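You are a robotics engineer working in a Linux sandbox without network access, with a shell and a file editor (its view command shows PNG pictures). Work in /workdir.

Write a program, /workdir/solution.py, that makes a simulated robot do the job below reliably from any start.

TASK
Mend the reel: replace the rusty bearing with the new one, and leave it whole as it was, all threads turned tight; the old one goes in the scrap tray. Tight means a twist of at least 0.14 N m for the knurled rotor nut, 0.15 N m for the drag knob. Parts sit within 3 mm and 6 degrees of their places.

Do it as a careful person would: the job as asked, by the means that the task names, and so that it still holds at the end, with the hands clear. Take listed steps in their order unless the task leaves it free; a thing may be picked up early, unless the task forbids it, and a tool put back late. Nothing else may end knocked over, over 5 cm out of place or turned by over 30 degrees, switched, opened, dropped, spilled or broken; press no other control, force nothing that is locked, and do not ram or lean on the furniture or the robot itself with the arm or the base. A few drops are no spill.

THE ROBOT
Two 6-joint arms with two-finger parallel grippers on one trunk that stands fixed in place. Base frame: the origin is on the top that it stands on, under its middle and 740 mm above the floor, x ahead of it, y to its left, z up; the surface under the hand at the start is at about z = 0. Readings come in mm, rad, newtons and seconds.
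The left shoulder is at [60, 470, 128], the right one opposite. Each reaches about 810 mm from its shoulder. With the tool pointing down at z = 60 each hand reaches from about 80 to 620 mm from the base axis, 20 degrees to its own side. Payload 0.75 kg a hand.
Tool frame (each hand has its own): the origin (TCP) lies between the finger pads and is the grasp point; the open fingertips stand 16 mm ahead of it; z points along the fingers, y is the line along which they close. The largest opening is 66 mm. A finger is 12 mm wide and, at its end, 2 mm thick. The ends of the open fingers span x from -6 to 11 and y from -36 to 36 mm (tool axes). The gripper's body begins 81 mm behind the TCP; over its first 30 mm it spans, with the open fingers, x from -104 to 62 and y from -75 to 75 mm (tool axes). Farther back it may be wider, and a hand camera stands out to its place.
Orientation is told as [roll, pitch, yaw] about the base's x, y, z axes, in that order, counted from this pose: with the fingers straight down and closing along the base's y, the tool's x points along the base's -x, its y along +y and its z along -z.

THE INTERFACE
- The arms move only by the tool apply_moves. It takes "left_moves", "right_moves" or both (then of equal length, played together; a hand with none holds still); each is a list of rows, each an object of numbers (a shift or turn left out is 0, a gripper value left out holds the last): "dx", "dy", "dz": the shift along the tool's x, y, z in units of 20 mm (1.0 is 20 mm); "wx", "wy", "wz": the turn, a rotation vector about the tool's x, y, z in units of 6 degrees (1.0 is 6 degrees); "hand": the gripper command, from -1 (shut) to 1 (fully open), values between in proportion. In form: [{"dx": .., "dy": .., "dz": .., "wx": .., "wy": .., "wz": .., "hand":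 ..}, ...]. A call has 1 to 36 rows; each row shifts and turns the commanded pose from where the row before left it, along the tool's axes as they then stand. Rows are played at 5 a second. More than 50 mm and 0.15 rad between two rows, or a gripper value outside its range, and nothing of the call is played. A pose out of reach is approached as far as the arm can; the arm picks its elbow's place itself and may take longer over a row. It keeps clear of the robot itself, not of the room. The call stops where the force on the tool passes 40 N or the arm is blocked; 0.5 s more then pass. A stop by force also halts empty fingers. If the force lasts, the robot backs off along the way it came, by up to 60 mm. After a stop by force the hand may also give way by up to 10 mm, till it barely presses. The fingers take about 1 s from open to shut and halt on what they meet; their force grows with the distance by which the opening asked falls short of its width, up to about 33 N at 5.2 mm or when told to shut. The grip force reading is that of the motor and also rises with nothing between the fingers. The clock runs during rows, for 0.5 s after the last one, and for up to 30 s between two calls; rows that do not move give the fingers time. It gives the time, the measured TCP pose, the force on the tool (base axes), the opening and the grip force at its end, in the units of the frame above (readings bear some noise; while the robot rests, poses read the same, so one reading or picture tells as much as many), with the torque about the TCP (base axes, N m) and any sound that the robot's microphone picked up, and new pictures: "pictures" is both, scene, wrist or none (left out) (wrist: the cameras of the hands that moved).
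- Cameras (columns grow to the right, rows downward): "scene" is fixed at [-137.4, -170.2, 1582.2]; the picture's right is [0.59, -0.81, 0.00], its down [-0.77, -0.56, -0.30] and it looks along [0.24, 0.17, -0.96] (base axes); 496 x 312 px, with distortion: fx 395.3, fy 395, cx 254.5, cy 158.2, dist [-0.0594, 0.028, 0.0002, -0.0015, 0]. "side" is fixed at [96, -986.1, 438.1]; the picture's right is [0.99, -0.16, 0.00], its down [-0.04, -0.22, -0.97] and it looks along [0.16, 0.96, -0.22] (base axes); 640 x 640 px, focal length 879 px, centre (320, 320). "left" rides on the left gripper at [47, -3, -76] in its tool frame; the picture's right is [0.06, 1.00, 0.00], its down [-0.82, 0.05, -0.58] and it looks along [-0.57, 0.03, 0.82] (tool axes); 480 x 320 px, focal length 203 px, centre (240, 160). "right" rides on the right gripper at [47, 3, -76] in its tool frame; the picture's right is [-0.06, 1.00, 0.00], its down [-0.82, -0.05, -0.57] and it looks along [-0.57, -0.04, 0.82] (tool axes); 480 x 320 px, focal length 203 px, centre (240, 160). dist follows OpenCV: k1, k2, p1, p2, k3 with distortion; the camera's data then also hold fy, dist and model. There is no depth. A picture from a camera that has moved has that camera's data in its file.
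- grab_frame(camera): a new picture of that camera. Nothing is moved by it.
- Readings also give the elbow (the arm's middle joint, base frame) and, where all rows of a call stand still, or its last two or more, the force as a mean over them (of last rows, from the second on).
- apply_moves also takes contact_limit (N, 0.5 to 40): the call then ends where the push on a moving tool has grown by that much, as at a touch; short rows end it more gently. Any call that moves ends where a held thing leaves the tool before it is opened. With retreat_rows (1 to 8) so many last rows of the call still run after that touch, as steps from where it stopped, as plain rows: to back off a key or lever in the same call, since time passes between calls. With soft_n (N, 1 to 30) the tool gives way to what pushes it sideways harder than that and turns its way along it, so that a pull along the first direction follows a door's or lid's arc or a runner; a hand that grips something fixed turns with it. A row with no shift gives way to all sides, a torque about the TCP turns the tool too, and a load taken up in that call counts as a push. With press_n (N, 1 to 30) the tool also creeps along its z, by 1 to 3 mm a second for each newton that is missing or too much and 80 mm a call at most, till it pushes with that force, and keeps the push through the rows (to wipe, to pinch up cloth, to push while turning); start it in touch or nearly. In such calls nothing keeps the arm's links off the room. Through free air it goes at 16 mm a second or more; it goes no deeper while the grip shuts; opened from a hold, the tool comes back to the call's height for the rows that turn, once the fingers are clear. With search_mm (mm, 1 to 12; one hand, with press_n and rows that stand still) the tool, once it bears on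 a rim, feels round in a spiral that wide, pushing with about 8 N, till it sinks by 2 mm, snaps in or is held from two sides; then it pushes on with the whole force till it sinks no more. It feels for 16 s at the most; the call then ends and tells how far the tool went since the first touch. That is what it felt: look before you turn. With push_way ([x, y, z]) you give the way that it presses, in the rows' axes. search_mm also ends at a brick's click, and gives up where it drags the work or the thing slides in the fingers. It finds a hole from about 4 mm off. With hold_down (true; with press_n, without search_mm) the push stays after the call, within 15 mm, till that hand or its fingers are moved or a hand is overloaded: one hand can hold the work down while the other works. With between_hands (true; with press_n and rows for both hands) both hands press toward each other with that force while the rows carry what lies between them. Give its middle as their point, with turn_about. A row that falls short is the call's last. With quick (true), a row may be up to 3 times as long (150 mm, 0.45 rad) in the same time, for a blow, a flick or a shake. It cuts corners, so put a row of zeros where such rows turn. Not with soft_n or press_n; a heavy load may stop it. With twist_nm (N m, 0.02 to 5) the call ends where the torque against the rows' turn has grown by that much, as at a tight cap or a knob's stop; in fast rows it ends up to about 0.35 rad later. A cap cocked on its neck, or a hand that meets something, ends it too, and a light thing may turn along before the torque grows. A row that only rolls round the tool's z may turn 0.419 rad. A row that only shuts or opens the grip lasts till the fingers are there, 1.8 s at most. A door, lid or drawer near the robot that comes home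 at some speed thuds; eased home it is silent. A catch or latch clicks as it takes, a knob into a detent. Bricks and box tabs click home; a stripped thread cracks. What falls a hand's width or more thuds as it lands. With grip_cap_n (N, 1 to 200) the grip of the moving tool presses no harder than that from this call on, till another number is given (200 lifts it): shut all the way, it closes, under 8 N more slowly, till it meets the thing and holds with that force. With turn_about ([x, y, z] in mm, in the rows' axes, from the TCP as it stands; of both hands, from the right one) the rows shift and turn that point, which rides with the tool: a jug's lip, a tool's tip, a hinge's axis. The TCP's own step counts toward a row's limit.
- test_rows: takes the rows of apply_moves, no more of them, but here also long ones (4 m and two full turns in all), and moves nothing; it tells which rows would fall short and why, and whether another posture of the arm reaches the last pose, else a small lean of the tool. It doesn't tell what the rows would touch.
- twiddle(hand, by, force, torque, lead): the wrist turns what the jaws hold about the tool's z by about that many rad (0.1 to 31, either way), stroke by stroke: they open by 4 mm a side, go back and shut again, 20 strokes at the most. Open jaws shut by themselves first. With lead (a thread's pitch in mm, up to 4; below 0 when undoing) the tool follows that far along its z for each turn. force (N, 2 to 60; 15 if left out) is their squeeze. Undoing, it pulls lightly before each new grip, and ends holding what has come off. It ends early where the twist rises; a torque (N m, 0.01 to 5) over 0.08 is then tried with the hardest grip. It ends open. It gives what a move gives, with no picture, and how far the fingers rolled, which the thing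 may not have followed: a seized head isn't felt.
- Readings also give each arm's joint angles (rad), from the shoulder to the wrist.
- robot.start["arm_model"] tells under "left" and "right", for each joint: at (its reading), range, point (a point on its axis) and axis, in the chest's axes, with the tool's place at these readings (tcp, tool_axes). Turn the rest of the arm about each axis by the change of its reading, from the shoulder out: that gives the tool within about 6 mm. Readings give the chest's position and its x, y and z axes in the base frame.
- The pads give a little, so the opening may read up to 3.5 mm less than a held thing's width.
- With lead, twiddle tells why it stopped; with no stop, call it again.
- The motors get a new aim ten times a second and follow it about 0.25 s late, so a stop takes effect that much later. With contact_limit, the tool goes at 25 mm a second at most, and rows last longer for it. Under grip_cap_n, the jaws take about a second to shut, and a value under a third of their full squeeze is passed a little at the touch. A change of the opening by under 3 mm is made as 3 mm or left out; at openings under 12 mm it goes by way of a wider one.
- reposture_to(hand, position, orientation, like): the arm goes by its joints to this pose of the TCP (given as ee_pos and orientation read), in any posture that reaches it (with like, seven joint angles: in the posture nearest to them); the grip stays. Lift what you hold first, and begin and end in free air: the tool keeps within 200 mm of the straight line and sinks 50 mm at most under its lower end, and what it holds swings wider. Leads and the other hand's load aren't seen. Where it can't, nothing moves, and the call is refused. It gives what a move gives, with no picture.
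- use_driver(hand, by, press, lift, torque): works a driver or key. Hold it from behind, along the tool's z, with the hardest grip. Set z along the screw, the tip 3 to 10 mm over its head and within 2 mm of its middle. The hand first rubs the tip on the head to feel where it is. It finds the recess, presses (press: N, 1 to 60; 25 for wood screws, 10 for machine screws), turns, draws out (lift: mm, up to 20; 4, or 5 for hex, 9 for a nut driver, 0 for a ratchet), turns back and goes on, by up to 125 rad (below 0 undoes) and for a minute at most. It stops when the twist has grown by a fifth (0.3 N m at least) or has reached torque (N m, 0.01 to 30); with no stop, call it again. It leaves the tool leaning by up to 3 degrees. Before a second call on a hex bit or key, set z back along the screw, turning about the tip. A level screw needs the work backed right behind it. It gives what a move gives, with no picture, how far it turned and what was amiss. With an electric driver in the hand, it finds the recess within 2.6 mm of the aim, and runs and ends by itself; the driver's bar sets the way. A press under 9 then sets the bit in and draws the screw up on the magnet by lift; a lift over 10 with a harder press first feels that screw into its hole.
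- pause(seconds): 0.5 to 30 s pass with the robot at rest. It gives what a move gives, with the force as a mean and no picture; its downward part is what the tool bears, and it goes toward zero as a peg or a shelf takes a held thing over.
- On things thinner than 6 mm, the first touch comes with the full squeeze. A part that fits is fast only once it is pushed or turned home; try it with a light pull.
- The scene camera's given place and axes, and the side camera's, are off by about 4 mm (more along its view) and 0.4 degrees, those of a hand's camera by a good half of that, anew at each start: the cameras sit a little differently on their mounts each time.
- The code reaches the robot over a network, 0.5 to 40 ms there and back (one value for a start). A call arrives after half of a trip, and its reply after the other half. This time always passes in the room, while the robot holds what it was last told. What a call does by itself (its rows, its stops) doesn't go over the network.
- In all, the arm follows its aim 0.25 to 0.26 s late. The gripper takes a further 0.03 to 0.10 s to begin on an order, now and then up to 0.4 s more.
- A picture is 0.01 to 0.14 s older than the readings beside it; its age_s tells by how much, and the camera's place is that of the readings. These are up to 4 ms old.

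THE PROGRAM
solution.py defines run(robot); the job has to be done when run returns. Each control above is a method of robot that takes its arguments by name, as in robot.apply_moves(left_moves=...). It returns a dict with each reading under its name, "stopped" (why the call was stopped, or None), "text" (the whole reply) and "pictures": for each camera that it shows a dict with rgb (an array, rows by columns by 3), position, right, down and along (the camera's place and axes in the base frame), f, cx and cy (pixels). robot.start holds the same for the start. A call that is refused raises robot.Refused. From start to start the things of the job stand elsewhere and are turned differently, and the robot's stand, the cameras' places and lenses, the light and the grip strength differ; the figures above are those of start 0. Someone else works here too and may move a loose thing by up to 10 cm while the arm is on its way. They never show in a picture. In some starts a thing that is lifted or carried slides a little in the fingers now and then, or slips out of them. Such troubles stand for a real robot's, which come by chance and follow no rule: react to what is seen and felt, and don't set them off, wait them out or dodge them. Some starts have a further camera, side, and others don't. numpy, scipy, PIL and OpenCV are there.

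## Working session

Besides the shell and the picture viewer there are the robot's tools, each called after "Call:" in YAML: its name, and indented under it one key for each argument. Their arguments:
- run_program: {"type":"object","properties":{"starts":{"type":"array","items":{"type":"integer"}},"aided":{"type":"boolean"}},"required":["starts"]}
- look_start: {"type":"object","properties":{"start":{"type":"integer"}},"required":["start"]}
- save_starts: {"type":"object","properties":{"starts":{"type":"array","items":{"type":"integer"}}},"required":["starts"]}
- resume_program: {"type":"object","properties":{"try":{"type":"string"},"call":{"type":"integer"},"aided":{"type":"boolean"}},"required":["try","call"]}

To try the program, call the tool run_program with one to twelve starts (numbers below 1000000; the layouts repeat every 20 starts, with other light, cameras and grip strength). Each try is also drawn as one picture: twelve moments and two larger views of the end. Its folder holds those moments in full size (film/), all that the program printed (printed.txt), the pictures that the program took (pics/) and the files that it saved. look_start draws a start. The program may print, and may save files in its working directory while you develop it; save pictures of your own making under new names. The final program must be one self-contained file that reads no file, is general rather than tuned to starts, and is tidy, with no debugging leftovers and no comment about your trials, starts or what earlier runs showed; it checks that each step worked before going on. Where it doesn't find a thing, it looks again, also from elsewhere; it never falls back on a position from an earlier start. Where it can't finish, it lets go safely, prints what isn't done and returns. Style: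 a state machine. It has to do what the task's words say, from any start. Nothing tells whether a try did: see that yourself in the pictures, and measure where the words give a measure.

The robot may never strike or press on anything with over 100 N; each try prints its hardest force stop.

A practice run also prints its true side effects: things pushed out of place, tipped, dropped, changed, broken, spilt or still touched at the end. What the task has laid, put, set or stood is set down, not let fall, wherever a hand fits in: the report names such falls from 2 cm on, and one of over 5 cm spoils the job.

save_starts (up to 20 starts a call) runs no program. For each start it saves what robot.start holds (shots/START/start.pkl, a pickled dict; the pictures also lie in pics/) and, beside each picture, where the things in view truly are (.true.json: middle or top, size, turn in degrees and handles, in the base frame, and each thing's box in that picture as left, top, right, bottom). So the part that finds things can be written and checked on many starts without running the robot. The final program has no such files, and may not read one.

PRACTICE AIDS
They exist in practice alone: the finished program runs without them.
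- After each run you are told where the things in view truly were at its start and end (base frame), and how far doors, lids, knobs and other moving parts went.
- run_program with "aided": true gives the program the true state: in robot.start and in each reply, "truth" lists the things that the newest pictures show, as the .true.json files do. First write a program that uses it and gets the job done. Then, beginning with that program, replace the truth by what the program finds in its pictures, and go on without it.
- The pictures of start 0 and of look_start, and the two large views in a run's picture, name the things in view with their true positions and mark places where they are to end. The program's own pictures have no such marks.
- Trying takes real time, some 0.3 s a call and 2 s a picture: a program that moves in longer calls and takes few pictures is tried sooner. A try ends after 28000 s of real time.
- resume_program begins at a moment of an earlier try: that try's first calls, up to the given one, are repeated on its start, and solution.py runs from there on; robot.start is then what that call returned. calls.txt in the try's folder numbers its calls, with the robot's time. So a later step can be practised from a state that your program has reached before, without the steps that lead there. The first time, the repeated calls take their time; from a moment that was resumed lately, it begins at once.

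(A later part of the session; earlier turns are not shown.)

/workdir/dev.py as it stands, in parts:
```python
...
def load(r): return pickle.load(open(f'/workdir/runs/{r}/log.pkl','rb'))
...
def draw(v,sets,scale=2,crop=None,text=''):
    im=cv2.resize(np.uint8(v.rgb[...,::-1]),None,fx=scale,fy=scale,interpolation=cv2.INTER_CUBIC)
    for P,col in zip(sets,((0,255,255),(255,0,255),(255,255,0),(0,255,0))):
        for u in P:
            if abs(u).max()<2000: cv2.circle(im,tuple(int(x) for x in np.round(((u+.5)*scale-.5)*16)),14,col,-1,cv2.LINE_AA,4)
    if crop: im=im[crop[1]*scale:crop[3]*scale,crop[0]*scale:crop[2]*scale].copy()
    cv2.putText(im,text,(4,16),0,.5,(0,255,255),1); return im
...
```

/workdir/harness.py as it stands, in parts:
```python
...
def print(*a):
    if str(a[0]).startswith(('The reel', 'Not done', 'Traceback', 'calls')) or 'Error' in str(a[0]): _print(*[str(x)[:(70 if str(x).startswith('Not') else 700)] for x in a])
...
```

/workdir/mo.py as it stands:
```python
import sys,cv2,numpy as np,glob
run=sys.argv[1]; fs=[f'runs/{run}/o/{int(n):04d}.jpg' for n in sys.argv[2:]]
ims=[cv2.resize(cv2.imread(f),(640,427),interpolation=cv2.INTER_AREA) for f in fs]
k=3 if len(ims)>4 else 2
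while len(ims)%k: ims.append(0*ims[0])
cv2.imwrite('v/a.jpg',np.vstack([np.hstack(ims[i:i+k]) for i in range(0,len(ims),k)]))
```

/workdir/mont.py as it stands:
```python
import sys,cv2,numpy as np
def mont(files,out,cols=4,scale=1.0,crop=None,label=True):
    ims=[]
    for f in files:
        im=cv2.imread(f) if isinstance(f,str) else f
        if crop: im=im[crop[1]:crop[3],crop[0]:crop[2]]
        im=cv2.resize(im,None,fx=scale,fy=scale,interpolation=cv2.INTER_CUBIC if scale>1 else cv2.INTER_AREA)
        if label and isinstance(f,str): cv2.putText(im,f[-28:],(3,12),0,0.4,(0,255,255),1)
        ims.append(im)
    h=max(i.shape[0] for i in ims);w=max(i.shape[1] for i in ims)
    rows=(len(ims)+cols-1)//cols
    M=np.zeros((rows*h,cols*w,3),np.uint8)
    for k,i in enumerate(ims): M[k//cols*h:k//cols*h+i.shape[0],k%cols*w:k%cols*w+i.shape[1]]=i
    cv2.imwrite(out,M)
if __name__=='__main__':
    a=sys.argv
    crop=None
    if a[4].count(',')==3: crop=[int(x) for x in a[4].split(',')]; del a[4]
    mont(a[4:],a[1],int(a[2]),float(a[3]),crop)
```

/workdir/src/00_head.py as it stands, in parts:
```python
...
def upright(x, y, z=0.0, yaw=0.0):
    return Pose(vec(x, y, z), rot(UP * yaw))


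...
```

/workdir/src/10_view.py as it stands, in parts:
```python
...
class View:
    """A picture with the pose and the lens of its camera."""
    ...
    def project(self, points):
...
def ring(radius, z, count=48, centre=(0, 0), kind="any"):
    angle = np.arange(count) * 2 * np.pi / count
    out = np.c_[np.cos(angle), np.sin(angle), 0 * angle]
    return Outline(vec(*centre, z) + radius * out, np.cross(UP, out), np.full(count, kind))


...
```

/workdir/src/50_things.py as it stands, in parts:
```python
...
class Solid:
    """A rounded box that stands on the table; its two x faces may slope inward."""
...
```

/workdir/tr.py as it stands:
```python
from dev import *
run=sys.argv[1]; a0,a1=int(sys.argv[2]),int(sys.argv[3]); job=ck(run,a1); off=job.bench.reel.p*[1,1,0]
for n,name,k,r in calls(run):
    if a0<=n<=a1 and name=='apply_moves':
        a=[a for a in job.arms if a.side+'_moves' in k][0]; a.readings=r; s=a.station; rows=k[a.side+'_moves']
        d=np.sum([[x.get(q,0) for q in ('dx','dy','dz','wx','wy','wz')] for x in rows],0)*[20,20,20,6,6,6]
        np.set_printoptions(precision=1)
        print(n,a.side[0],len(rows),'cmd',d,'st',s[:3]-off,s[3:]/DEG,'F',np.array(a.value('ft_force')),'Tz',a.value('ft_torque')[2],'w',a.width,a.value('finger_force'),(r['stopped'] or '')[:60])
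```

View /workdir/v/a.jpg

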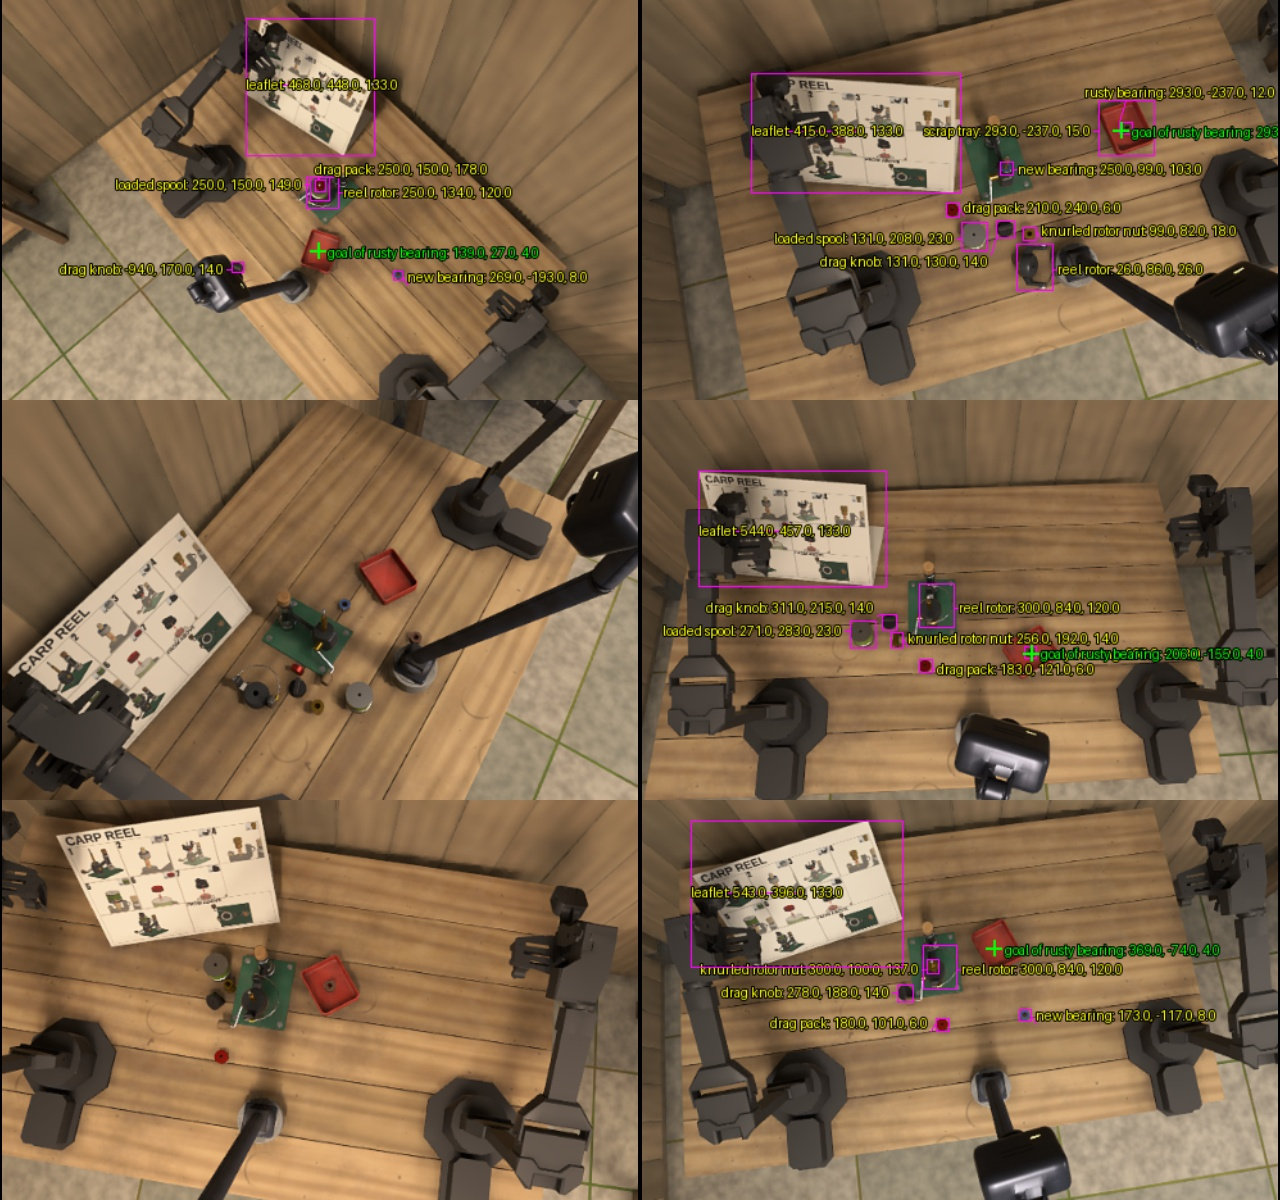

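```bash
cd /workdir; python tr.py 024_start43 333 351; echo; python tr.py 024_start46 352 371; grep -l "left the tool" runs/0*/detail.txt | head -20; grep -h "left the tool" runs/0*/detail.txt | cut -c1-150
```

```text
333 l 6 cmd [  1.9  -5.  -37.1   1.    0.8  -0.2] st [ -84.9 -107.9   48.1] [44.8 -0.2] F [ 0.6 -0.1 -2.8] Tz 0.02 w 43.8 0.0 
334 l 4 cmd [  3.2   1.5 -42.2  -0.1  -0.   -0.1] st [ -86.4 -107.8   89.4] [44.9 -0.2] F [ 0.5 -0.1 -3.1] Tz -0.03 w 43.8 0.1 
335 l 1 cmd [0. 0. 0. 0. 0. 0.] st [ -86.4 -107.9   89.9] [44.9 -0.2] F [ 0.8  0.6 -3.7] Tz -0.01 w 43.8 0.1 
336 l 30 cmd [-293.1  386.7 -229.    -4.3   -3.4   44.9] st [107.1 366.2 331.3] [-0.2 -0. ] F [-3.3  0.  -3. ] Tz 0.01 w 43.8 0.0 
337 r 2 cmd [ 4.6  0.3 -1.1  0.1  0.1 -0.3] st [ 110.9 -570.1  331.7] [ 4.8 -2. ] F [1.6 0.  0.3] Tz 0.0 w 66.0 0.2 
338 r 18 cmd [-142.4  411.2   37.7    0.2   -0.9  -75.8] st [ -17.7 -128.7  288.8] [80.3 -1.9] F [-2.2 -9.  -5.5] Tz 0.01 w 66.0 0.1 
339 r 1 cmd [0. 0. 0. 0. 0. 0.] st [ -17.7 -128.5  288.8] [80.4 -1.9] F [-2.8 -8.2 -5.6] Tz -0.03 w 66.0 0.0 
340 r 8 cmd [ 20.7  18.2  56.2   0.1  -3.3 -36.2] st [ -35.1 -144.3  219.9] [116.4  -0.1] F [2.6 7.7 2.7] Tz -0.03 w 66.0 0.1 
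341 r 1 cmd [0. 0. 0. 0. 0. 0.] st [ -35.2 -144.4  219.9] [116.4  -0.1] F [0.7 5.8 2.5] Tz -0.04 w 66.0 0.0 
342 r 14 cmd [31.4  2.8 79.5  0.4  0.2 70.2] st [ -42.5 -173.7  142.4] [46.2 -0.2] F [1.8 6.  0.2] Tz 0.02 w 66.0 0.0 
343 r 1 cmd [0. 0. 0. 0. 0. 0.] st [ -42.6 -173.9  142.4] [46.  -0.2] F [2.1 5.6 0.1] Tz 0.01 w 66.0 0.1 
344 r 11 cmd [  0.7   0.8   2.    0.    0.1 -55.3] st [ -43.6 -175.7  140. ] [101.   -0.1] F [ 0.1  2.9 -0.9] Tz 0.0 w 66.0 0.1 
345 r 1 cmd [0. 0. 0. 0. 0. 0.] st [ -43.7 -175.7  140.1] [101.   -0.1] F [ 0.2  3.9 -0.2] Tz -0.01 w 66.0 0.0 
346 r 2 cmd [-0.6 -0.9  3.8 -0.3  0.6  0.3] st [ -43.4 -175.7  140.2] [101.   -0.1] F [-0.5  0.1 -0.9] Tz 0.03 w 42.9 0.0 
347 r 15 cmd [-18.2  69.9  57.8  -0.5   0.2  55.4] st [ -83.3 -107.1   89. ] [45.2 -0.3] F [-0.2 -5.1 -1. ] Tz 0.02 w 42.9 0.0 
348 r 1 cmd [0. 0. 0. 0. 0. 0.] st [ -83.4 -106.9   89. ] [45.2 -0.3] F [-1.  -4.5 -1.4] Tz -0.02 w 42.9 0.0 
349 r 6 cmd [ 7.2 -3.3 51.8  0.5  0.6 -0.3] st [ -85.2 -108.5   41.6] [45.5  0. ] F [0.2 1.1 1.3] Tz 0.01 w 42.9 0.1 
350 r 1 cmd [0. 0. 0. 0. 0. 0.] st [ -85.3 -108.4   41. ] [45.5  0. ] F [0.  0.7 2.4] Tz 0.02 w 42.9 0.0 
351 r 1 cmd [0. 0. 0. 0. 0. 0.] st [ -85.4 -108.6   40.6] [45.5 -0.1] F [0.4 1.4 2.2] Tz -0.01 w 42.9 0.0 

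352 r 6 cmd [ 2.2  5.3 47.3 -0.   0.1 -0.7] st [-138.2 -146.8   42.7] [44.9 -0.3] F [0.7 1.2 1. ] Tz -0.02 w 43.0 0.1 
353 r 1 cmd [0. 0. 0. 0. 0. 0.] st [-138.3 -147.    42.4] [44.9 -0.3] F [0.2 1.9 1.8] Tz 0.0 w 43.0 0.0 
354 r 1 cmd [-3.9  3.2 -3.6 -0.4 -0.7 -0.1] st [-137.8 -144.6   41.8] [45.1 -0.1] F [-0.1 -6.2  0.6] Tz -0.02 w 43.0 0.0 
355 r 1 cmd [  1.1  -1.2 -13.3  -0.7  -1.    0. ] st [-139.9 -145.1   40.2] [45.3 -0.1] F [ 0.   6.  -0.7] Tz 0.01 w 43.0 0.0 
356 r 1 cmd [-1.4 -1.9 -0.7 -0.  -0.1  0.3] st [-139.7 -145.9   39.1] [45.4 -0.1] F [ 0.5  7.3 -0.9] Tz -0.05 w 43.0 0.1 
357 r 1 cmd [-2.4  0.6 -4.  -0.1 -0.2  0.1] st [-138.2 -147.3   39.7] [45.5 -0.3] F [-0.5  1.  -2.2] Tz -0.01 w 43.0 0.1 
358 r 1 cmd [ 0.8  2.6 -0.8 -0.1 -0.1 -0.2] st [-138.1 -146.1   41.5] [45.5 -0.2] F [ 0.5 -0.6 -4. ] Tz 0.02 w 43.0 0.2 
359 r 1 cmd [-1.7  1.6 -0.  -0.4 -0.5  0.1] st [-138.1 -143.4   42.7] [45.4  0.4] F [ 0.4  4.1 -1.9] Tz 0.01 w 43.0 0.0 
360 r 1 cmd [ 9.8 -5.2 25.4  2.1  2.9 -0.2] st [-139.5 -145.9   40. ] [45.3  0. ] F [-0.3  1.8  1.2] Tz 0.01 w 43.0 0.1 
361 r 1 cmd [-2.3 -0.6  5.5 -0.2 -0.3  0.2] st [-139.6 -146.    33.4] [45.2  0. ] F [0.3 1.2 2.1] Tz -0.03 w 43.0 0.1 
362 r 1 cmd [-1.3  0.8  3.6 -0.1 -0.2  0. ] st [-138.7 -146.5   27.8] [45.2 -0.3] F [-0.3 -2.3  1.1] Tz 0.0 w 43.0 0.1 
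363 r 1 cmd [ 1.1 -0.3  5.4  0.1  0.1 -0.1] st [-138.5 -144.8   25.1] [45.2  0.1] F [-0.6  1.1  1.7] Tz 0.0 w 43.0 0.1 
364 r 2 cmd [ -2.4   2.5 -12.   -0.7  -1.   -0.2] st [-138.2 -144.6   24.5] [45.2  0.2] F [ 0.2 -0.1  1. ] Tz 0.05 w 26.9 32.8 
365 r 6 cmd [ -4.6  -1.  -50.6  -0.5  -1.    0.4] st [-138.9 -146.3   61.9] [45.4 -0.4] F [-0.2  0.9 -3.1] Tz -0.01 w 26.9 32.7 
366 r 1 cmd [0. 0. 0. 0. 0. 0.] st [-138.9 -146.2   62.3] [45.4 -0.3] F [ 0.9  0.5 -2.9] Tz 0.01 w 26.9 33.0 
367 r 12 cmd [  29.9 -183.   -70.6    2.     1.7   -4.9] st [-120.3 -167.3  105.6] [46.3 -0.3] F [ 0.3 -2.1 -1. ] Tz -0.03 w 0.0 25.5 stopped in row 4 (right hand): the held thing left the tool;
368 r 2 cmd [ -1.6   0.7 -10.   -0.9  -1.4   0.1] st [-120.2 -166.7  105.9] [46.3 -0.1] F [-0.1 -0.6 -3. ] Tz 0.01 w 0.0 25.5 
369 r 2 cmd [-0.5  0.3 -0.3 -0.1 -0.2  0. ] st [-119.9 -165.2  106.4] [46.3  0.2] F [ 0.4  0.4 -2.2] Tz 0.0 w 43.2 0.0 
370 r 1 cmd [ -2.7   1.  -21.7  -0.4  -1.4  -0.1] st [-120.6 -164.8  122.2] [46.4  1.1] F [ 0.   0.5 -3.1] Tz 0.01 w 43.2 0.0 
371 r 1 cmd [0. 0. 0. 0. 0. 0.] st [-120.6 -164.6  123.3] [46.4  1.1] F [-1.2  0.3 -3.3] Tz 0.0 w 43.2 0.1 
runs/018_start1/detail.txt
runs/020_start1/detail.txt
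runs/020_start4/detail.txt
runs/022_start21/detail.txt
runs/022_start28/detail.txt
runs/022_start29/detail.txt
runs/024_start46/detail.txt
  #253 TROUBLE the left arm was stopped in row 1 (left hand): the held thing left the tool; the commanded pose is now the measured one
  #220 STOP stopped in row 1 (left hand): the held thing left the tool; the commanded pose is now the  
  #220 TROUBLE the left arm was stopped in row 1 (left hand): the held thing left the tool; the commanded pose is now the measured one | st [ -0.1   0
  #242 STOP stopped in row 6 (left hand): the held thing left the tool; the commanded pose is now the  
  #242 TROUBLE the left arm was stopped in row 6 (left hand): the held thing left the tool; the commanded pose is now the measured one | st [ 12.9  15
  #436 STOP stopped in row 5 (left hand): the held thing left the tool; the commanded pose is now the  
  #436 TROUBLE the left arm was stopped in row 5 (left hand): the held thing left the tool; the commanded pose is now the measured one | st [ -42.  -1
  #611 STOP stopped in row 6 (left hand): the held thing left the tool; the commanded pose is now the  
  #611 TROUBLE the left arm was stopped in row 6 (left hand): the held thing left the tool; the commanded pose is now the measured one | st [-61.8 154
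  #473 STOP stopped in row 5 (left hand): the held thing left the tool; the commanded pose is now the  ['heard: thud']
  #473 TROUBLE the left arm was stopped in row 5 (left hand): the held thing left the tool; the commanded pose is now the measured one | st [-151.2  1
  #355 STOP stopped in row 7 (right hand): the held thing left the tool; the commanded pose is now the 
  #355 TROUBLE the right arm was stopped in row 7 (right hand): the held thing left the tool; the commanded pose is now the measured one | st [ -72.3 
  #253 STOP stopped in row 1 (left hand): the held thing left the tool; the commanded pose is now the  
  #253 TROUBLE the left arm was stopped in row 1 (left hand): the held thing left the tool; the commanded pose is now the measured one | st [  1.9   0
  #367 STOP stopped in row 4 (right hand): the held thing left the tool; the commanded pose is now the 
  #367 TROUBLE the right arm was stopped in row 4 (right hand): the held thing left the tool; the commanded pose is now the measured one | st [-120.3 
```

```bash
cd /workdir; cat src/40_arm.py; cat harness.py
```

```text
# ---------------------------------------------------------------- moving an arm

def station_poses(stations):
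    """Tool positions and axes for stations: rows of x, y, z, yaw and lean."""
    stations = np.asarray(stations, float)
    axes = Rotation.from_euler("ZY", stations[..., 3:] * [1, -1]).as_matrix() @ TOOL_DOWN
    return stations[..., :3], axes


def station_of(tool, near):
    """The station of a tool pose, with the yaw that lies nearest to near."""
    yaw = near + wrap(np.arctan2(-tool.R[0, 1], tool.R[1, 1]) - near)
    return np.r_[tool.p, yaw, np.arctan2(-tool.R[2, 0], -tool.R[2, 2])]


def raised(station, by):
    return station + vec(0, 0, by, 0, 0)


def at_height(station, z):
    return raised(station, z - station[2])


class Play:
    """A Kalman filter for how far each joint's aim must lead it before it moves.

    The state holds the error of the aim as it is reckoned here (6), each joint's sag (6) and friction (6),
    and how much the shoulder's sag and friction grow with the reach (2).
    """

    WANDER = vec(0.8, 2.2, 2.2, 1.2, 2.2, 1.8) / 1000
    NOISE = vec(1, 2, 2.5, 2, 3.5, 3.5) / 1000

    def __init__(self, linkage):
        self.linkage = linkage
        self.state = np.r_[np.zeros(6), 0, -16, -6, 0, -1, 0, 2, 17, 9, 2, 4, 4, -6, 2.5] / 1000
        self.cov = spread(*np.r_[np.zeros(6), 0.3, 5, 3, 1, 2, 1, 1, 3, 2.5, 1, 1.5, 1.5, 2, 1.5] / 1000)

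    def restart(self, position):
        """The aim has been set anew, to about the pose that is read at this position."""
        lever = np.eye(6)
        lever[:3, 3:] = skew(position)
        self.state[:6] = self.cov[:6] = self.cov[:, :6] = 0
        self.cov[:6, :6] = lever @ spread(3, 3, 3, 0.01, 0.01, 0.01) @ lever.T

    def effect(self, joints, ways):
        pose, jacobian = self.linkage.forward(joints)
        lever = np.eye(6)
        lever[:3, 3:] = -skew(pose.p)
        load = np.eye(6)[1] * (-jacobian[2, 1] - 400) / 100
        return np.c_[np.linalg.solve(jacobian, lever), np.eye(6), np.diag(ways), load, load * ways]

    def lead(self, joints, ways):
        return self.effect(joints, ways) @ self.state

    def forget(self, way):
        self.cov += min(way / 100 + 0.02, 1.5) * spread(*np.zeros(6), *self.WANDER, *0.15 * self.WANDER, 0, 0)

    def learn(self, joints, ways, leads):
        for row, lead, noise in itertools.compress(zip(self.effect(joints, ways), leads, self.NOISE), ways):
            scatter = np.sqrt(row @ self.cov @ row + noise ** 2)
            gain = self.cov @ row / scatter ** 2
            self.state += gain * np.clip(wrap(lead) - row @ self.state, -2.5 * scatter, 2.5 * scatter)
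            self.cov -= np.outer(gain, row @ self.cov)


class Arm:
    """Moves one hand between stations, in true coordinates, making up for the joints' friction."""

    STILL = vec(0.7, 1.5, 1.5, 3, 3, 5) / 1000

    def __init__(self, robot, side, readings):
        self.robot, self.side, self.readings = robot, side, readings
        self.linkage = Linkage(readings["arm_model"][side], readings["chest position"])
        self.calibration = Calibration(self.linkage, self.read.inverse() @ View(readings["pictures"][side]).pose)
        self.play = Play(self.linkage)
        self.play.restart(self.read.p)
        self.aim = self.read
        self.calibrated = False

    def value(self, name):
        return self.readings[f"{self.side}_{name}"]

    @property
    def read(self):
        turn = Rotation.from_euler("xyz", self.value("orientation")).as_matrix()
        return Pose(vec(*self.value("ee_pos")), turn @ TOOL_DOWN)

    @property
    def tool(self):
        return self.calibration.tool(self.read)

    @property
    def width(self):
        return self.value("width")

    @property
    def joints(self):
        return self.linkage.joints(self.read)

    @property
    def station(self):
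        return station_of(self.tool, self.joints[0] - self.joints[5])

    def readings_at(self, stations):
        """Nearly the positions and axes that are read at these stations."""
        position, axes = station_poses(stations)
        last = Pose(position[-1], axes[-1])
        read = self.calibration.reading(last)
        return position + read.p - last.p, read.R @ last.R.T @ axes

    def limbs(self, stations, stretch=0.0):
        """Points along the arm's links at each station, and whether it is within easy reach plus the stretch."""
        linkage, (position, axes) = self.linkage, self.readings_at(stations)
        joints, elbow, wrist = linkage.inverse(position, axes)
        out = wrist - linkage.shoulder
        reached = ((norm(out) < linkage.span + stretch) & (norm(out[:, :2]) > 160 - stretch)
                   & (abs(joints[:, 0] - stations[:, 3]) < 2.9 + stretch / 100)
                   & ((joints > linkage.low + 0.02) & (joints < linkage.high - 0.02)).all(1))
        chain = [wrist + 70 * axes[..., 2], wrist, elbow, linkage.shoulder + 0 * elbow]
        points = [a + share * (b - a) for a, b in zip(chain, chain[1:]) for share in np.arange(0, 1, 0.125)]
        return np.stack(points, 1) + (stations[:, :3] - position)[:, None], reached

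    def within_reach(self, stations):
        """The station or stations, drawn in toward the shoulder as far as is needed."""
        position, axes = self.readings_at(np.atleast_2d(stations))
        out = position - self.linkage.hand * axes[..., 2] - self.linkage.shoulder
        room = np.sqrt(np.maximum((self.linkage.span - 1) ** 2 - out[:, 2:] ** 2, 0))
        shift = out[:, :2] * np.maximum(1 - room / norm(out[:, :2])[:, None], 0)
        return stations - np.pad(shift, ((0, 0), (0, 3))).reshape(np.shape(stations))

    def bearing(self, point):
        """The way from the shoulder to a point, seen from above."""
        return np.arctan2(*(point[:2] - self.linkage.shoulder[:2])[::-1])

    def send(self, rows, **options):
        """Plays rows; tells whether they were ended by the twist_nm given in the options."""
        for first in range(0, len(rows), 36):
            self.readings = self.robot.apply_moves(**{f"{self.side}_moves": rows[first:first + 36]}, **options)
            reason = self.readings["stopped"]
            if reason:
                self.aim = self.read
                self.play.restart(self.aim.p)
                if "twist_nm" in options and "torque" in reason:
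                    return True
                raise Trouble(f"the {self.side} arm was {reason}")
        return False

    def rows_to(self, aim):
        twist = (self.aim.inverse() @ aim).minus(Pose(np.zeros(3)))
        count = int(max(norm(twist[:3]) / 48, norm(twist[3:]) / 0.145)) + 1
        self.aim = aim
        turn = twist[3:] / count
        return [dict(zip(("dx", "dy", "dz", "wx", "wy", "wz"),
                         np.r_[twist[:3] @ rot(turn * i) / count / 20, turn / (6 * DEG)].tolist()))
                for i in range(count)]

    def glide(self, *targets, step=30.0, trust=8.0):
        """Goes straight from station to station, easing in at the last.

        A miss of less than trust is put down to friction and learnt from; a larger one to a touch.
        """
        here, path = self.station, []
        start = here
        for target in targets:
            count = int(max(norm(target[:3] - here[:3]) / step, abs(target[3:] - here[3:]).max() / 0.11) - 0.05) + 1
            path += list(np.linspace(here, target, count + 1)[1:])
            here = target
        if len(path) > 1:
            path[-1:] = [here + (path[-2] - here) * share for share in (0.5, 0.2, 0)]
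        passed, aim, ways, rows = self.joints, self.linkage.joints(self.aim), np.zeros(6), []
        for station in path:
            joints = self.linkage.joints(self.calibration.reading(Pose(*station_poses(station))))
            moves = abs(joints - passed) > self.STILL
            ways = np.where(moves, np.sign(joints - passed), ways)
            passed = np.where(moves, joints, passed)
            aim = np.where(ways != 0, joints + self.play.lead(joints, ways), aim)
            rows += self.rows_to(self.linkage.forward(aim)[0])
        self.send(rows)
        self.play.forget(norm(here[:3] - start[:3]))
        if norm(self.station[:3] - here[:3]) < trust:
            self.play.learn(self.joints, ways, aim - self.joints)

    def settle(self, target, within=0.6):
        """Corrects till the hand stands at a station."""
        for _ in range(5):
            miss = abs(self.station - target)
            if norm(miss[:2]) < within and miss[2] < 2 * within and miss[3:].max() < 2 * DEG:
                break
            self.glide(target)

    def creep(self, target, step=3.0, lag=4.0):
        """Sinks or rises to a station in short steps; tells whether something held it back."""
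        z = self.station[2]
        way = np.sign(target[2] - z)
        for z in np.linspace(z, target[2], int(abs(target[2] - z) / step) + 2)[1:]:
            self.glide(at_height(target, z), trust=2.5)
            if way * (z - self.station[2]) > lag:
                return True
        return False

    def slack(self):
        """Rows that take the push out of the joints and leave the hand where it is."""
        return self.rows_to(self.linkage.forward(self.joints + self.play.lead(self.joints, np.zeros(6)))[0])

    def roll(self, angle, step=0.4, **options):
        """Turns the hand about its own axis, anticlockwise from above."""
        count = int(abs(angle) / step) + 1
        self.aim = self.aim @ Pose(np.zeros(3), rot(-angle * UP))
        return self.send([{"wz": -angle / count / (6 * DEG)}] * count, **options)

    def grip(self, width, force=200):
        self.send(self.slack() + [{"hand": float(np.clip(width / 33 - 1, -1, 1))}], grip_cap_n=force)

    def look(self):
        """A picture from the hand's camera, with its true pose; at first the fingers in it tell how it sits."""
        self.send([{"dz": 0.0}], pictures="wrist")
        view, calibration = View(self.readings["pictures"][self.side]), self.calibration
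        view.pose = calibration.camera(self.read)
        if not self.calibrated:
            doubt = calibration.doubt(self.read, self.tool, held=True)
            calibration.learn(self.read, view, fit(view, lambda eye: finger_outline(self.width), self.tool, doubt, 500, 3))
            view.pose = calibration.camera(self.read)
        blind_fingers(view, self.tool, self.width)
        return view


# ================================================================ development harness
import pickle as _pk, sys as _sys, types as _types, os as _os, time as _time, glob as _glob, traceback as _tb, functools as _ft
np.set_printoptions(precision=1, suppress=True, linewidth=200)
_RESUME = None; _UNTIL = None; _HOOK = None; _J = [None]
_mod = _types.ModuleType('sol'); _sys.modules['sol'] = _mod
for _n, _c in list(globals().items()):
    if isinstance(_c, type) and _c.__module__ == Pose.__module__ and _c is not Pose: _c.__module__ = 'sol'; setattr(_mod, _n, _c)
Pose.__module__ = 'sol'; _mod.Pose = Pose
class _Log:
    def __init__(s, r, n=0):
        s.r = r; s.start = r.start; s.Refused = r.Refused; s.n = n; s.f = open('log.pk', 'wb'); s.truth = {}; s.put('start', {}, r.start)
    def __reduce__(s): return (int, ())
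    def put(s, name, k, r):
        if r.get('pictures'):
            for t in r.get('truth', []): s.truth[t['name']] = dict(t, n=s.n)
        if 'left_ee_pos' in r: s.last = r
        r = dict(r); r['pictures'] = {c: dict(p, rgb=cv2.imencode('.png', p['rgb'])[1]) for c, p in r.get('pictures', {}).items()}
        _pk.dump((s.n, name, k, r), s.f); s.f.flush()
    def __getattr__(s, name):
        def f(**k):
            r = getattr(s.r, name)(**k); s.n += 1; s.put(name, k, r)
            extra = [l for l in r['text'].split('\n') if not l.startswith(('left', 'right', 'chest', 't:', 'taken', 'truth', 'stop'))]
            if r.get('stopped') or extra: _say('  #%d STOP' % s.n, (r.get('stopped') or '')[:90], str(extra)[:200] if extra else '')
            return r
        return f
_det = open('detail.txt', 'w')
def _say(*a): _det.write(" ".join(map(str, a)) + "\n"); _det.flush()
def _note(*w):
    self = _J[0]; a = self.arm; s = a.station if a else np.zeros(5)
    _say('  #%d' % self.robot.n, *w, '| st', s[:3] - [*self.bench.reel.p[:2], 0] if a else '', s[3:] / DEG, *(('F', np.array(a.value('ft_force')), 'Tz', a.value('ft_torque')[2], 'w', a.width, a.value('finger_force')) if a else ()))
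def _fitnote(name, f, v, shape, guess):
    self = _J[0]; L = self.robot; a = self.arm; d = f.pose.minus(guess)
    held = ('held', (a.tool.inverse() @ f.pose).p, round(station_of(f.pose.inverse() @ a.tool, 0)[4] / DEG, 1)) if name.startswith('check') else ('at', f.pose.p, 'tilt %.0f' % (np.arccos(np.clip(f.pose.R[2, 2], -1, 1)) / DEG)) if 'reel' not in name else ()
    _say('  #%d %s sup %.2f n %d' % (L.n, name, f.support, f.count), d[:3], d[3:] / DEG, *held)
    if not hasattr(v, 'im'): v.im = cv2.resize(np.uint8(v.rgb[..., ::-1]), None, fx=2, fy=2, interpolation=cv2.INTER_CUBIC); v.k = 0
    u = v.project(f.pose.apply(shape(f.pose.local(v.pose.p)).points))
    for p in u[v.sees(u)]: cv2.circle(v.im, tuple(int(x) for x in np.round(((p + .5) * 2 - .5) * 16)), 16, (0, 255, 255) if 'reel' in name else (255, 0, 255), -1, cv2.LINE_AA, 4)
    v.k += 1; cv2.putText(v.im, '%d %s %.2f' % (L.n, name, f.support), (6, 26 * v.k), 0, .8, (0, 255, 255), 2); _os.makedirs('o', exist_ok=True); cv2.imwrite('o/%04d.jpg' % L.n, v.im)
_fit = fit
def fit(view, shape, guess, cov, *a):
    f = _fit(view, shape, guess, cov, *a); who = _sys._getframe(1).f_code.co_name
    if who not in ('fit_resting', 'look'):
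        _fitnote(who + ' ' + (shape.__self__.name if shape.__name__ == 'outline' else shape.__name__[:4]), f, view, shape, guess)
    return f
_resting = Part.fit_resting
def _fr2(part, view, point, shift):
    f = _resting(part, view, point, shift); _fitnote('resting ' + part.name, f, view, part.outline, Pose(point, f.pose.R)); return f
Part.fit_resting = _fr2
def _state(fn):
    @_ft.wraps(fn)
    def g(self):
        L = self.robot; _os.makedirs('ck', exist_ok=True)
        for a in self.arms: a.readings = {k: v for k, v in a.readings.items() if k != 'pictures'}
        name = fn.__name__; part = self.part.name if self.part else ''
        if not self.chart: _pk.dump((name, self), open('ck/%d_%s.pk' % (L.n, name), 'wb'))
        if name != 'choose': _say('#%d t=%.0f %s %s' % (L.n, L.last['t'], name, part))
        if _UNTIL and _UNTIL(self, name): return None
        try: return fn(self)
        except Exception as e: _note('TROUBLE', e); raise
    return g
for _n, _c in list(vars(Job).items()):
    if callable(_c) and _c.__code__.co_argcount == 1 and _n != 'run': setattr(Job, _n, _state(_c))
def _after(cls, name, show):
    fn = getattr(cls, name)
    @_ft.wraps(fn)
    def g(*a, **k):
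        r = fn(*a, **k); show(r, *a, **k); return r
    setattr(cls, name, g)
_after(Arm, 'creep', lambda r, a, *_, **k: _note('creep', r, *(('foot', _J[0].foot() - _J[0].bench.reel.p) if _J[0].held else ())))
_after(Worker, 'turn_thread', lambda r, j, *_, **k: _note('turn', r, j.part.over))
_after(Worker, 'plan_grasp', lambda r, j: _say('  grasp', r[0].side, r[1][:3], r[1][3:] / DEG, 'gap %.1f' % r[2]))
_after(Worker, 'scan', lambda r, j, *n: _say('  scan', {k: v and (v.p[:2], round(heading(v) / DEG)) for k, v in r[0].items()}))
_after(Part, 'evidence', lambda r, p, v, f: r > 1.5 and _say('  evidence %.1f' % r, p.middle(f.pose), 'far %.0f' % norm(v.pose.p - f.pose.p)))
_after(Bench, 'free_spot', lambda r, *_: _say('  spot', r.p))
_print = print
def print(*a):
    if str(a[0]).startswith(('The reel', 'Not done', 'Traceback', 'calls')) or 'Error' in str(a[0]): _print(*[str(x)[:(70 if str(x).startswith('Not') else 700)] for x in a])
def run(robot):
    try:
        if _RESUME:
            folder, n, *which = _RESUME; L = _Log(robot, n)
            name, job = _pk.load(open(sorted(_glob.glob('/workdir/runs/%s/ck/%d_%s.pk' % (folder, n, which[0] if which else '*')), key=_os.path.getmtime)[0], 'rb'))
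            job.robot = L; _J[0] = job
            for a in job.arms: a.robot = L
            if _HOOK: return _HOOK(job)
            Job.survey = getattr(Job, name); job.run()
        else:
            L = _Log(robot); _J[0] = job = Job(L); job.run()
    except Exception:
        _say(_tb.format_exc()); print(_tb.format_exc()[-700:])
    print('calls', L.n, 't', L.last['t'])
```

```bash
cd /workdir; grep -v "resting\|creep\|turn" runs/024_start47/detail.txt | sed -n '/DROP tilted/,$p' | cut -c1-140 | head -50; python mo.py 024_start47 344 357 360 363 366 369
```

```text
DROP tilted 327 rusty bearing [ 94.4 -44.7 108. ]
  #328 TROUBLE injected | st [-92.1 -90.8 126.2] [23.5  0.1] F [-0.9  8.2 -2.1] Tz -0.01 w 31.8 0.0
#328 t=471 recover rusty bearing
#331 t=475 miss rusty bearing
  #334 align reel sup 0.93 n 162 [-0.   0.2 -0. ] [0. 0. 0.]
  #334 sight rusty bearing sup 0.15 n 15 [ 1.6 -0.6  6.1] [0.1 0.4 0. ] at [202.3  52.3 101.1] tilt 0
  #334 sight rusty bearing sup 0.18 n 19 [2.  6.9 0.5] [-0.3  0.2 -0. ] at [202.7  59.9 158.5] tilt 0
  #335 align reel sup 0.94 n 163 [ 0.1  0.1 -0.1] [ 0. -0.  0.]
#335 t=480 search rusty bearing
  evidence 2.3 [ 41.6 -69.   14.4] far 311
#338 t=491 search rusty bearing
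  #341 align reel sup 0.81 n 74 [ 0.2  0.4 -0.4] [ 0.1 -0.  -0. ]
#341 t=501 search rusty bearing
  evidence 2.9 [ 32.1 -72.8   8. ] far 266
#344 t=511 search rusty bearing
#344 t=511 inspect rusty bearing
  #348 align reel sup 0.91 n 140 [-19.5   5.    5.8] [1.4 2.4 1.2]
  #350 align reel sup 0.95 n 99 [-1.5  1.   0.2] [0.1 0.1 0.1]
  #352 align reel sup 0.92 n 84 [-1.3 -0.6 -0. ] [ 0.  -0.2  0.2]
  evidence 2.8 [ 30.9 -70.5   8. ] far 356
#357 t=540 search rusty bearing
  #360 align reel sup 0.90 n 95 [-0.  -0.8 -0.7] [0.2 0.1 0. ]
  evidence 23.1 [ 32.2 -72.1   7.7] far 331
#360 t=547 search rusty bearing
#360 t=547 inspect rusty bearing
  evidence 3.6 [ 31.5 -71.4   7.9] far 354
  #366 align reel sup 0.90 n 113 [0.6 1.6 1.3] [ 0.1 -0.1  0. ]
  evidence 4.1 [ 31.7 -72.9   7.9] far 353
#366 t=560 search rusty bearing
#369 t=566 search rusty bearing
#373 t=578 search rusty bearing
  #376 align reel sup 0.86 n 95 [ 0.1  0.1 -0.1] [ 0.1 -0.1 -0. ]
  evidence 1.5 [ 176.8 -249.7   12.9] far 450
#376 t=585 search rusty bearing
  evidence 1.8 [ 125.5 -211.1   15.6] far 313
#380 t=600 search rusty bearing
#384 t=614 search rusty bearing
#388 t=623 search rusty bearing
  #391 align reel sup 0.91 n 118 [-0.8 -0.2  0.1] [-0.1  0.1  0.1]
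  evidence 1.6 [ 187.5 -132.1   14.1] far 312
#391 t=630 search rusty bearing
#391 t=630 search rusty bearing
#395 t=648 search rusty bearing
#398 t=657 search rusty bearing
  evidence 2.2 [ 201.3 -245.    15.5] far 311
#402 t=665 search rusty bearing
#406 t=680 search rusty bearing
  #409 align reel sup 0.98 n 132 [-0.  -0.2 -0.3] [0. 0. 0.]
#409 t=690 search rusty bearing
#409 t=690 withdraw rusty bearing
```

View /workdir/v/a.jpg

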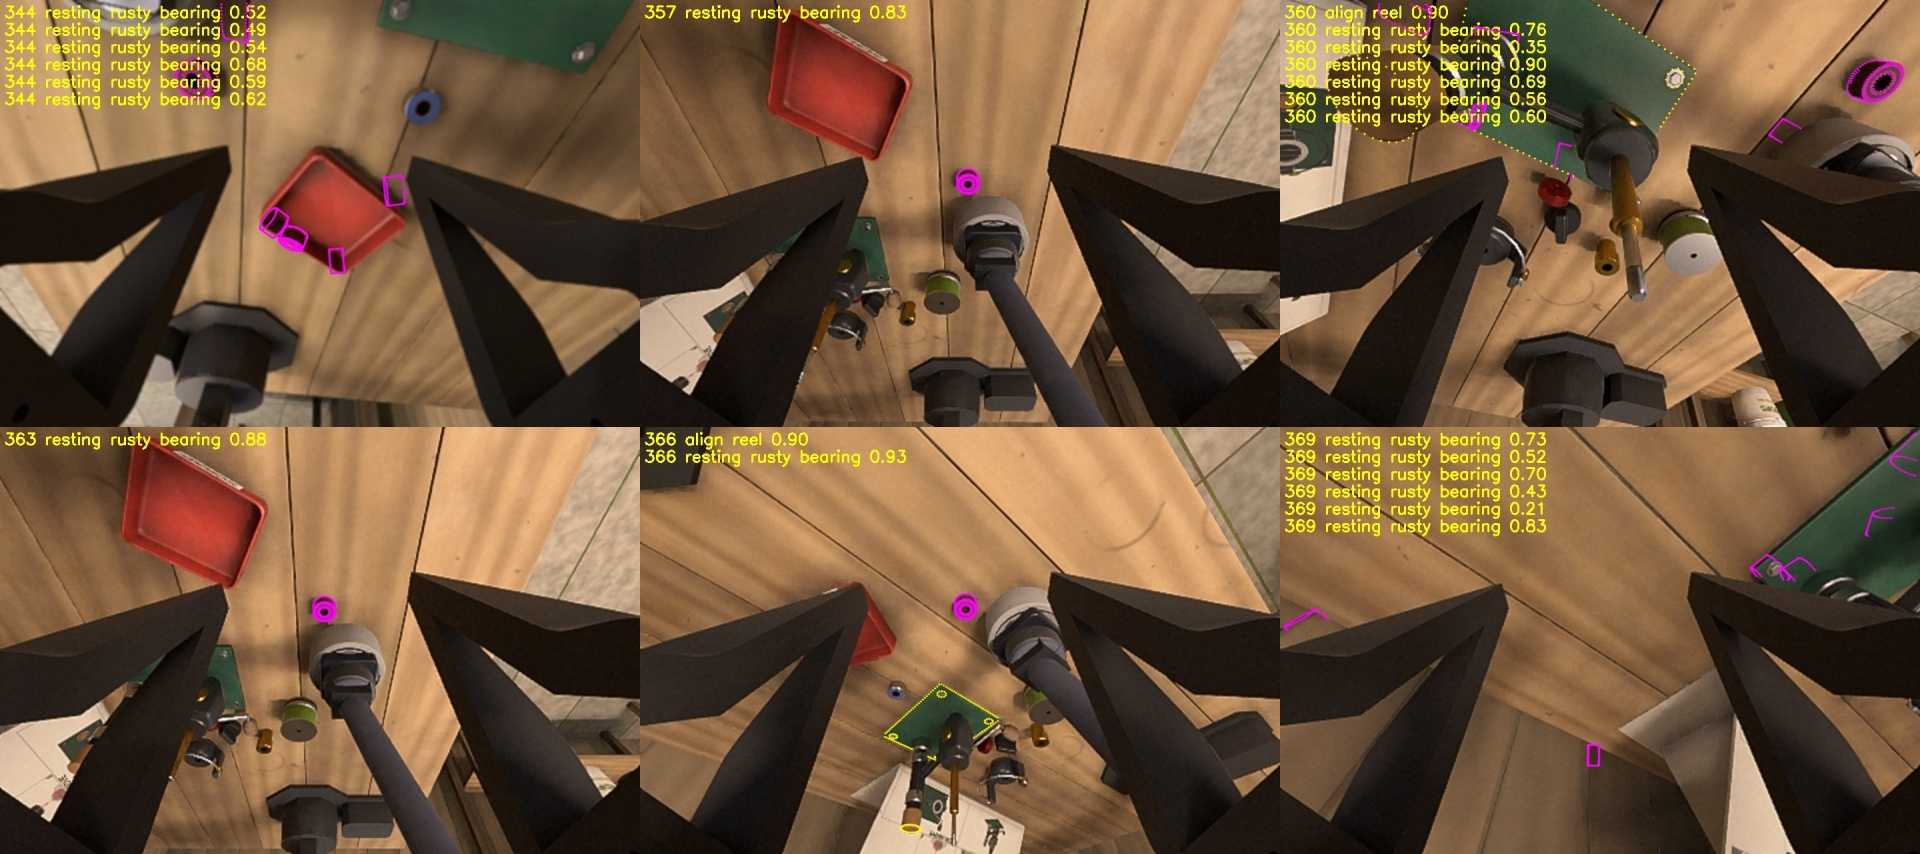

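View /workdir/start0/pics/000_side.png

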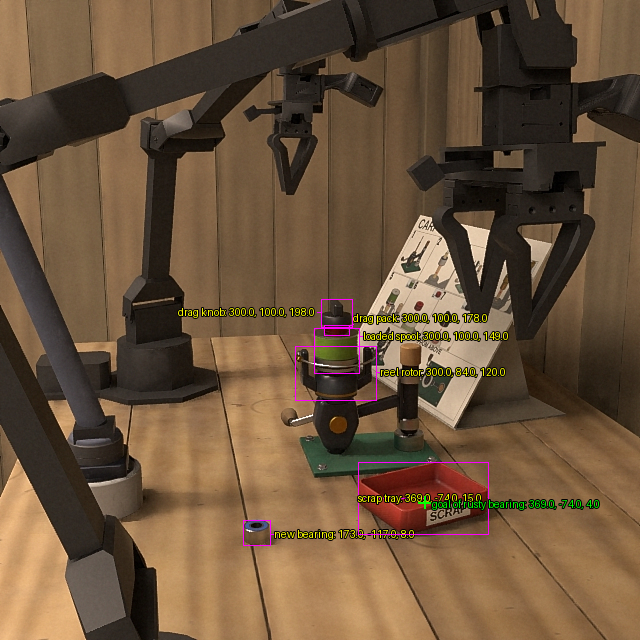

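```bash
cd /workdir; cat src/10_view.py | sed -n 1,120p; ls shots | head -30; python - <<'E'
from dev import *
import os
ims=[]
for s in sorted(os.listdir('shots'),key=int):
    st=pickle.load(open(f'shots/{s}/start.pkl','rb'))
    if 'side' in st['pictures']: print(s,np.array(st['pictures']['side']['position']).round(),end='; ')
E
```

```text
# ---------------------------------------------------------------- pictures and outline fitting

class View:
    """A picture with the pose and the lens of its camera."""

    DIRECTIONS = 8

    def __init__(self, picture):
        self.rgb = np.asarray(picture["rgb"], np.float32)
        axes = np.array([picture["right"], picture["down"], picture["along"]], float).T
        self.pose = Pose(np.array(picture["position"], float), Rotation.from_matrix(axes).as_matrix())
        self.focal = vec(picture["f"], picture.get("fy", picture["f"]))
        self.centre = vec(picture["cx"], picture["cy"]) - 0.5
        self.dist = picture.get("dist")
        self.size = vec(*self.rgb.shape[1::-1])
        self.blind = np.zeros(self.rgb.shape[:2], np.uint8)
        self.channels, self.gaps = {}, {}

    def project(self, points):
        q = self.pose.local(points)
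        xy = q[..., :2] / np.maximum(q[..., 2:], 1.0)
        if self.dist is not None:
            k1, k2, p1, p2, k3 = self.dist
            x, y = np.moveaxis(np.clip(xy, -1.5, 1.5), -1, 0)
            r = x * x + y * y
            gain = 1 + r * (k1 + r * (k2 + r * k3))
            xy = np.stack([x * gain + 2 * p1 * x * y + p2 * (r + 2 * x * x),
                           y * gain + 2 * p2 * x * y + p1 * (r + 2 * y * y)], -1)
        return xy * self.focal + self.centre

    def on_level(self, pixels, z):
        """Where the rays through these pixels meet the level plane at height z."""
        xy = (np.reshape(pixels, (-1, 2)) - self.centre) / self.focal
        if self.dist is not None:
            xy = cv2.undistortPoints(xy[:, None], np.eye(3), np.array(self.dist, float))[:, 0]
        rays = np.c_[xy, np.ones(len(xy))] @ self.pose.R.T
        return self.pose.p + rays * (z - self.pose.p[2]) / np.minimum(rays[:, 2:], -1e-3)

    def read(self, image, pixels, outside=0):
        u = np.rint(np.clip(pixels, -1, 1e4)).astype(int)
        inside = ((u >= 0) & (u < self.size)).all(-1)
        u = u * inside[..., None]
        return np.where(inside, image[u[..., 1], u[..., 0]], outside)

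    def sees(self, pixels):
        return ((pixels > 2) & (pixels < self.size - 3)).all(-1) & (self.read(self.blind, pixels) == 0)

    def silhouette(self, points):
        """A mask of what a convex thing with these corners hides."""
        mask, points = np.zeros_like(self.blind), points[self.pose.local(points)[:, 2] > 5]
        if len(points):
            pixels = np.int32(np.rint(np.clip(self.project(points), -3000, 3000)))
            cv2.fillConvexPoly(mask, cv2.convexHull(pixels), 1)
        return mask

    def cover(self, points):
        self.blind |= self.silhouette(points)

    def colours(self, points):
        """Samples of the colours on a convex thing with these corners, and of those round it."""
        mask = self.silhouette(points)
        depth, gap = (cv2.distanceTransform(side, cv2.DIST_L2, 3) * (self.blind == 0) for side in (mask, 1 - mask))
        image = cv2.GaussianBlur(self.rgb, (0, 0), 0.8) + 12
        on, around = image[depth > 1.5], image[(gap > 2.5) & (gap < 3 + 0.35 * np.sqrt(mask.sum()))]
        return on[::len(on) // 200 + 1], around[::len(around) // 400 + 1]

    def channel(self, name):
        """The colour picture, or a map that is high on things of one hue."""
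        if name not in self.channels:
            red, green, blue = np.moveaxis(self.rgb, -1, 0)
            level = cv2.GaussianBlur(self.rgb.mean(2), (0, 0), 4) + 20
            hues = {"green": green - red, "red": red - 1.8 * green, "blue": blue - red}
            image = self.rgb if name == "any" else hues[name][..., None]
            self.channels[name] = image * (100 / level)[..., None]
        return self.channels[name]

    def gap_maps(self, name):
        """For each edge direction, the distance to the nearest such edge."""
        if name not in self.gaps:
            image = cv2.GaussianBlur(self.channel(name), (0, 0), 0.8)
            image = image.reshape(*self.blind.shape, -1)
            dx, dy = (cv2.Sobel(image, cv2.CV_32F, *d).reshape(image.shape) for d in ((1, 0), (0, 1)))
            best = np.argmax(dx * dx + dy * dy, 2)[..., None]
            dx, dy = (np.take_along_axis(d, best, 2)[..., 0] for d in (dx, dy))
            edges = cv2.Canny(dx.astype(np.int16), dy.astype(np.int16), 25, 50, L2gradient=True) > 0
            angle = np.arctan2(dy, dx)
            maps = []
            for k in range(self.DIRECTIONS):
                near = abs(wrap(2 * angle - k * 2 * np.pi / self.DIRECTIONS)) < 40 * DEG
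                maps.append(cv2.distanceTransform(np.uint8(~(edges & near)), cv2.DIST_L2, 3))
            self.gaps[name] = np.minimum(maps, 20)
        return self.gaps[name]

    def edge_offsets(self, name, pixels, normals, reach):
        """How far along each normal the likeliest edge lies; nan where there is none."""
        steps = np.arange(-reach - 1, reach + 1.01, 0.5)
        line = pixels[:, None] + normals[:, None] * steps[:, None]
        across = (normals[:, ::-1] * [1, -1])[:, None]
        profile = sum(cv2.remap(self.channel(name), np.float32(line + k * across), None, cv2.INTER_CUBIC,
                                borderMode=cv2.BORDER_REPLICATE) for k in (-1, 0, 1)) / 3
        slope = profile[:, 2:] - profile[:, :-2]
        slope = norm(slope) if name == "any" else -slope
        before, peak, after = slope[:, :-2], slope[:, 1:-1], slope[:, 2:]
        steps = steps[2:-2]
        merit = np.where((peak >= before) & (peak >= after) & (peak > 6),
                         np.sqrt(abs(peak)) * np.exp(-(steps / reach) ** 2), 0)
        at = np.arange(len(pixels)), merit.argmax(1)
        bend = np.minimum(before[at] - 2 * peak[at] + after[at], -1e-6)
        return np.where(merit[at] > 0, steps[at[1]] + 0.25 * (before[at] - after[at]) / bend, np.nan)


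@dataclass
class Outline:
    """Points on a thing's edges, each with the edge's way (anticlockwise from above) and its channel."""
    points: np.ndarray
    ways: np.ndarray
    kinds: np.ndarray

0
1
10
11
12
13
14
15
16
17
18
19
2
3
4
5
6
7
8
9
0 [  96. -986.  438.]; 1 [-479.  741.  623.]; 2 [-675. 1028.  807.]; 3 [-477. -754.  538.]; 4 [ -641. -1066.   600.]; 5 [-783. -416.  503.]; 6 [-532. -669.  499.]; 7 [-537. -642.  505.]; 8 [-724. -986.  596.]; 9 [-417.  952.  437.]; 10 [-548.  666.  662.]; 11 [ 195. 1176.  493.]; 12 [  70. -952.  441.]; 13 [-564. -697.  434.]; 14 [-560.  696.  500.]; 15 [-223. -633.  561.]; 16 [-709.  810.  613.]; 17 [-219.  928.  500.]; 18 [-728. 1130.  798.]; 19 [-147. 1140.  524.]; 
```

```bash
cd /workdir; cat > m1.py <<'E'
from dev import *
S=[Solid(upright(0,0),radius=43,top=50),Solid(upright(-3,0),radius=33,top=100),Solid(upright(0,0),(25,25),(0,0),20,450,(-.36,.36))]
ims=[]
for s in (0,11,12,17,19,5):
    st=pickle.load(open(f'shots/{s}/start.pkl','rb')); v=View(st['pictures']['side'])
    P=np.vstack([ring(43,z,30).points for z in (0,50)]+[ring(33,z,30,(-3,0)).points for z in (100,)]+[ring(20,z,20,(25-.36*z,0)).points for z in range(150,600,100)])
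    ims.append(draw(v,[v.project(P)],1,text=str(s)))
cv2.imwrite('v/a.jpg',np.vstack([np.hstack(ims[:3]),np.hstack(ims[3:])]))
E
python m1.py
```

```text
(no output)
```

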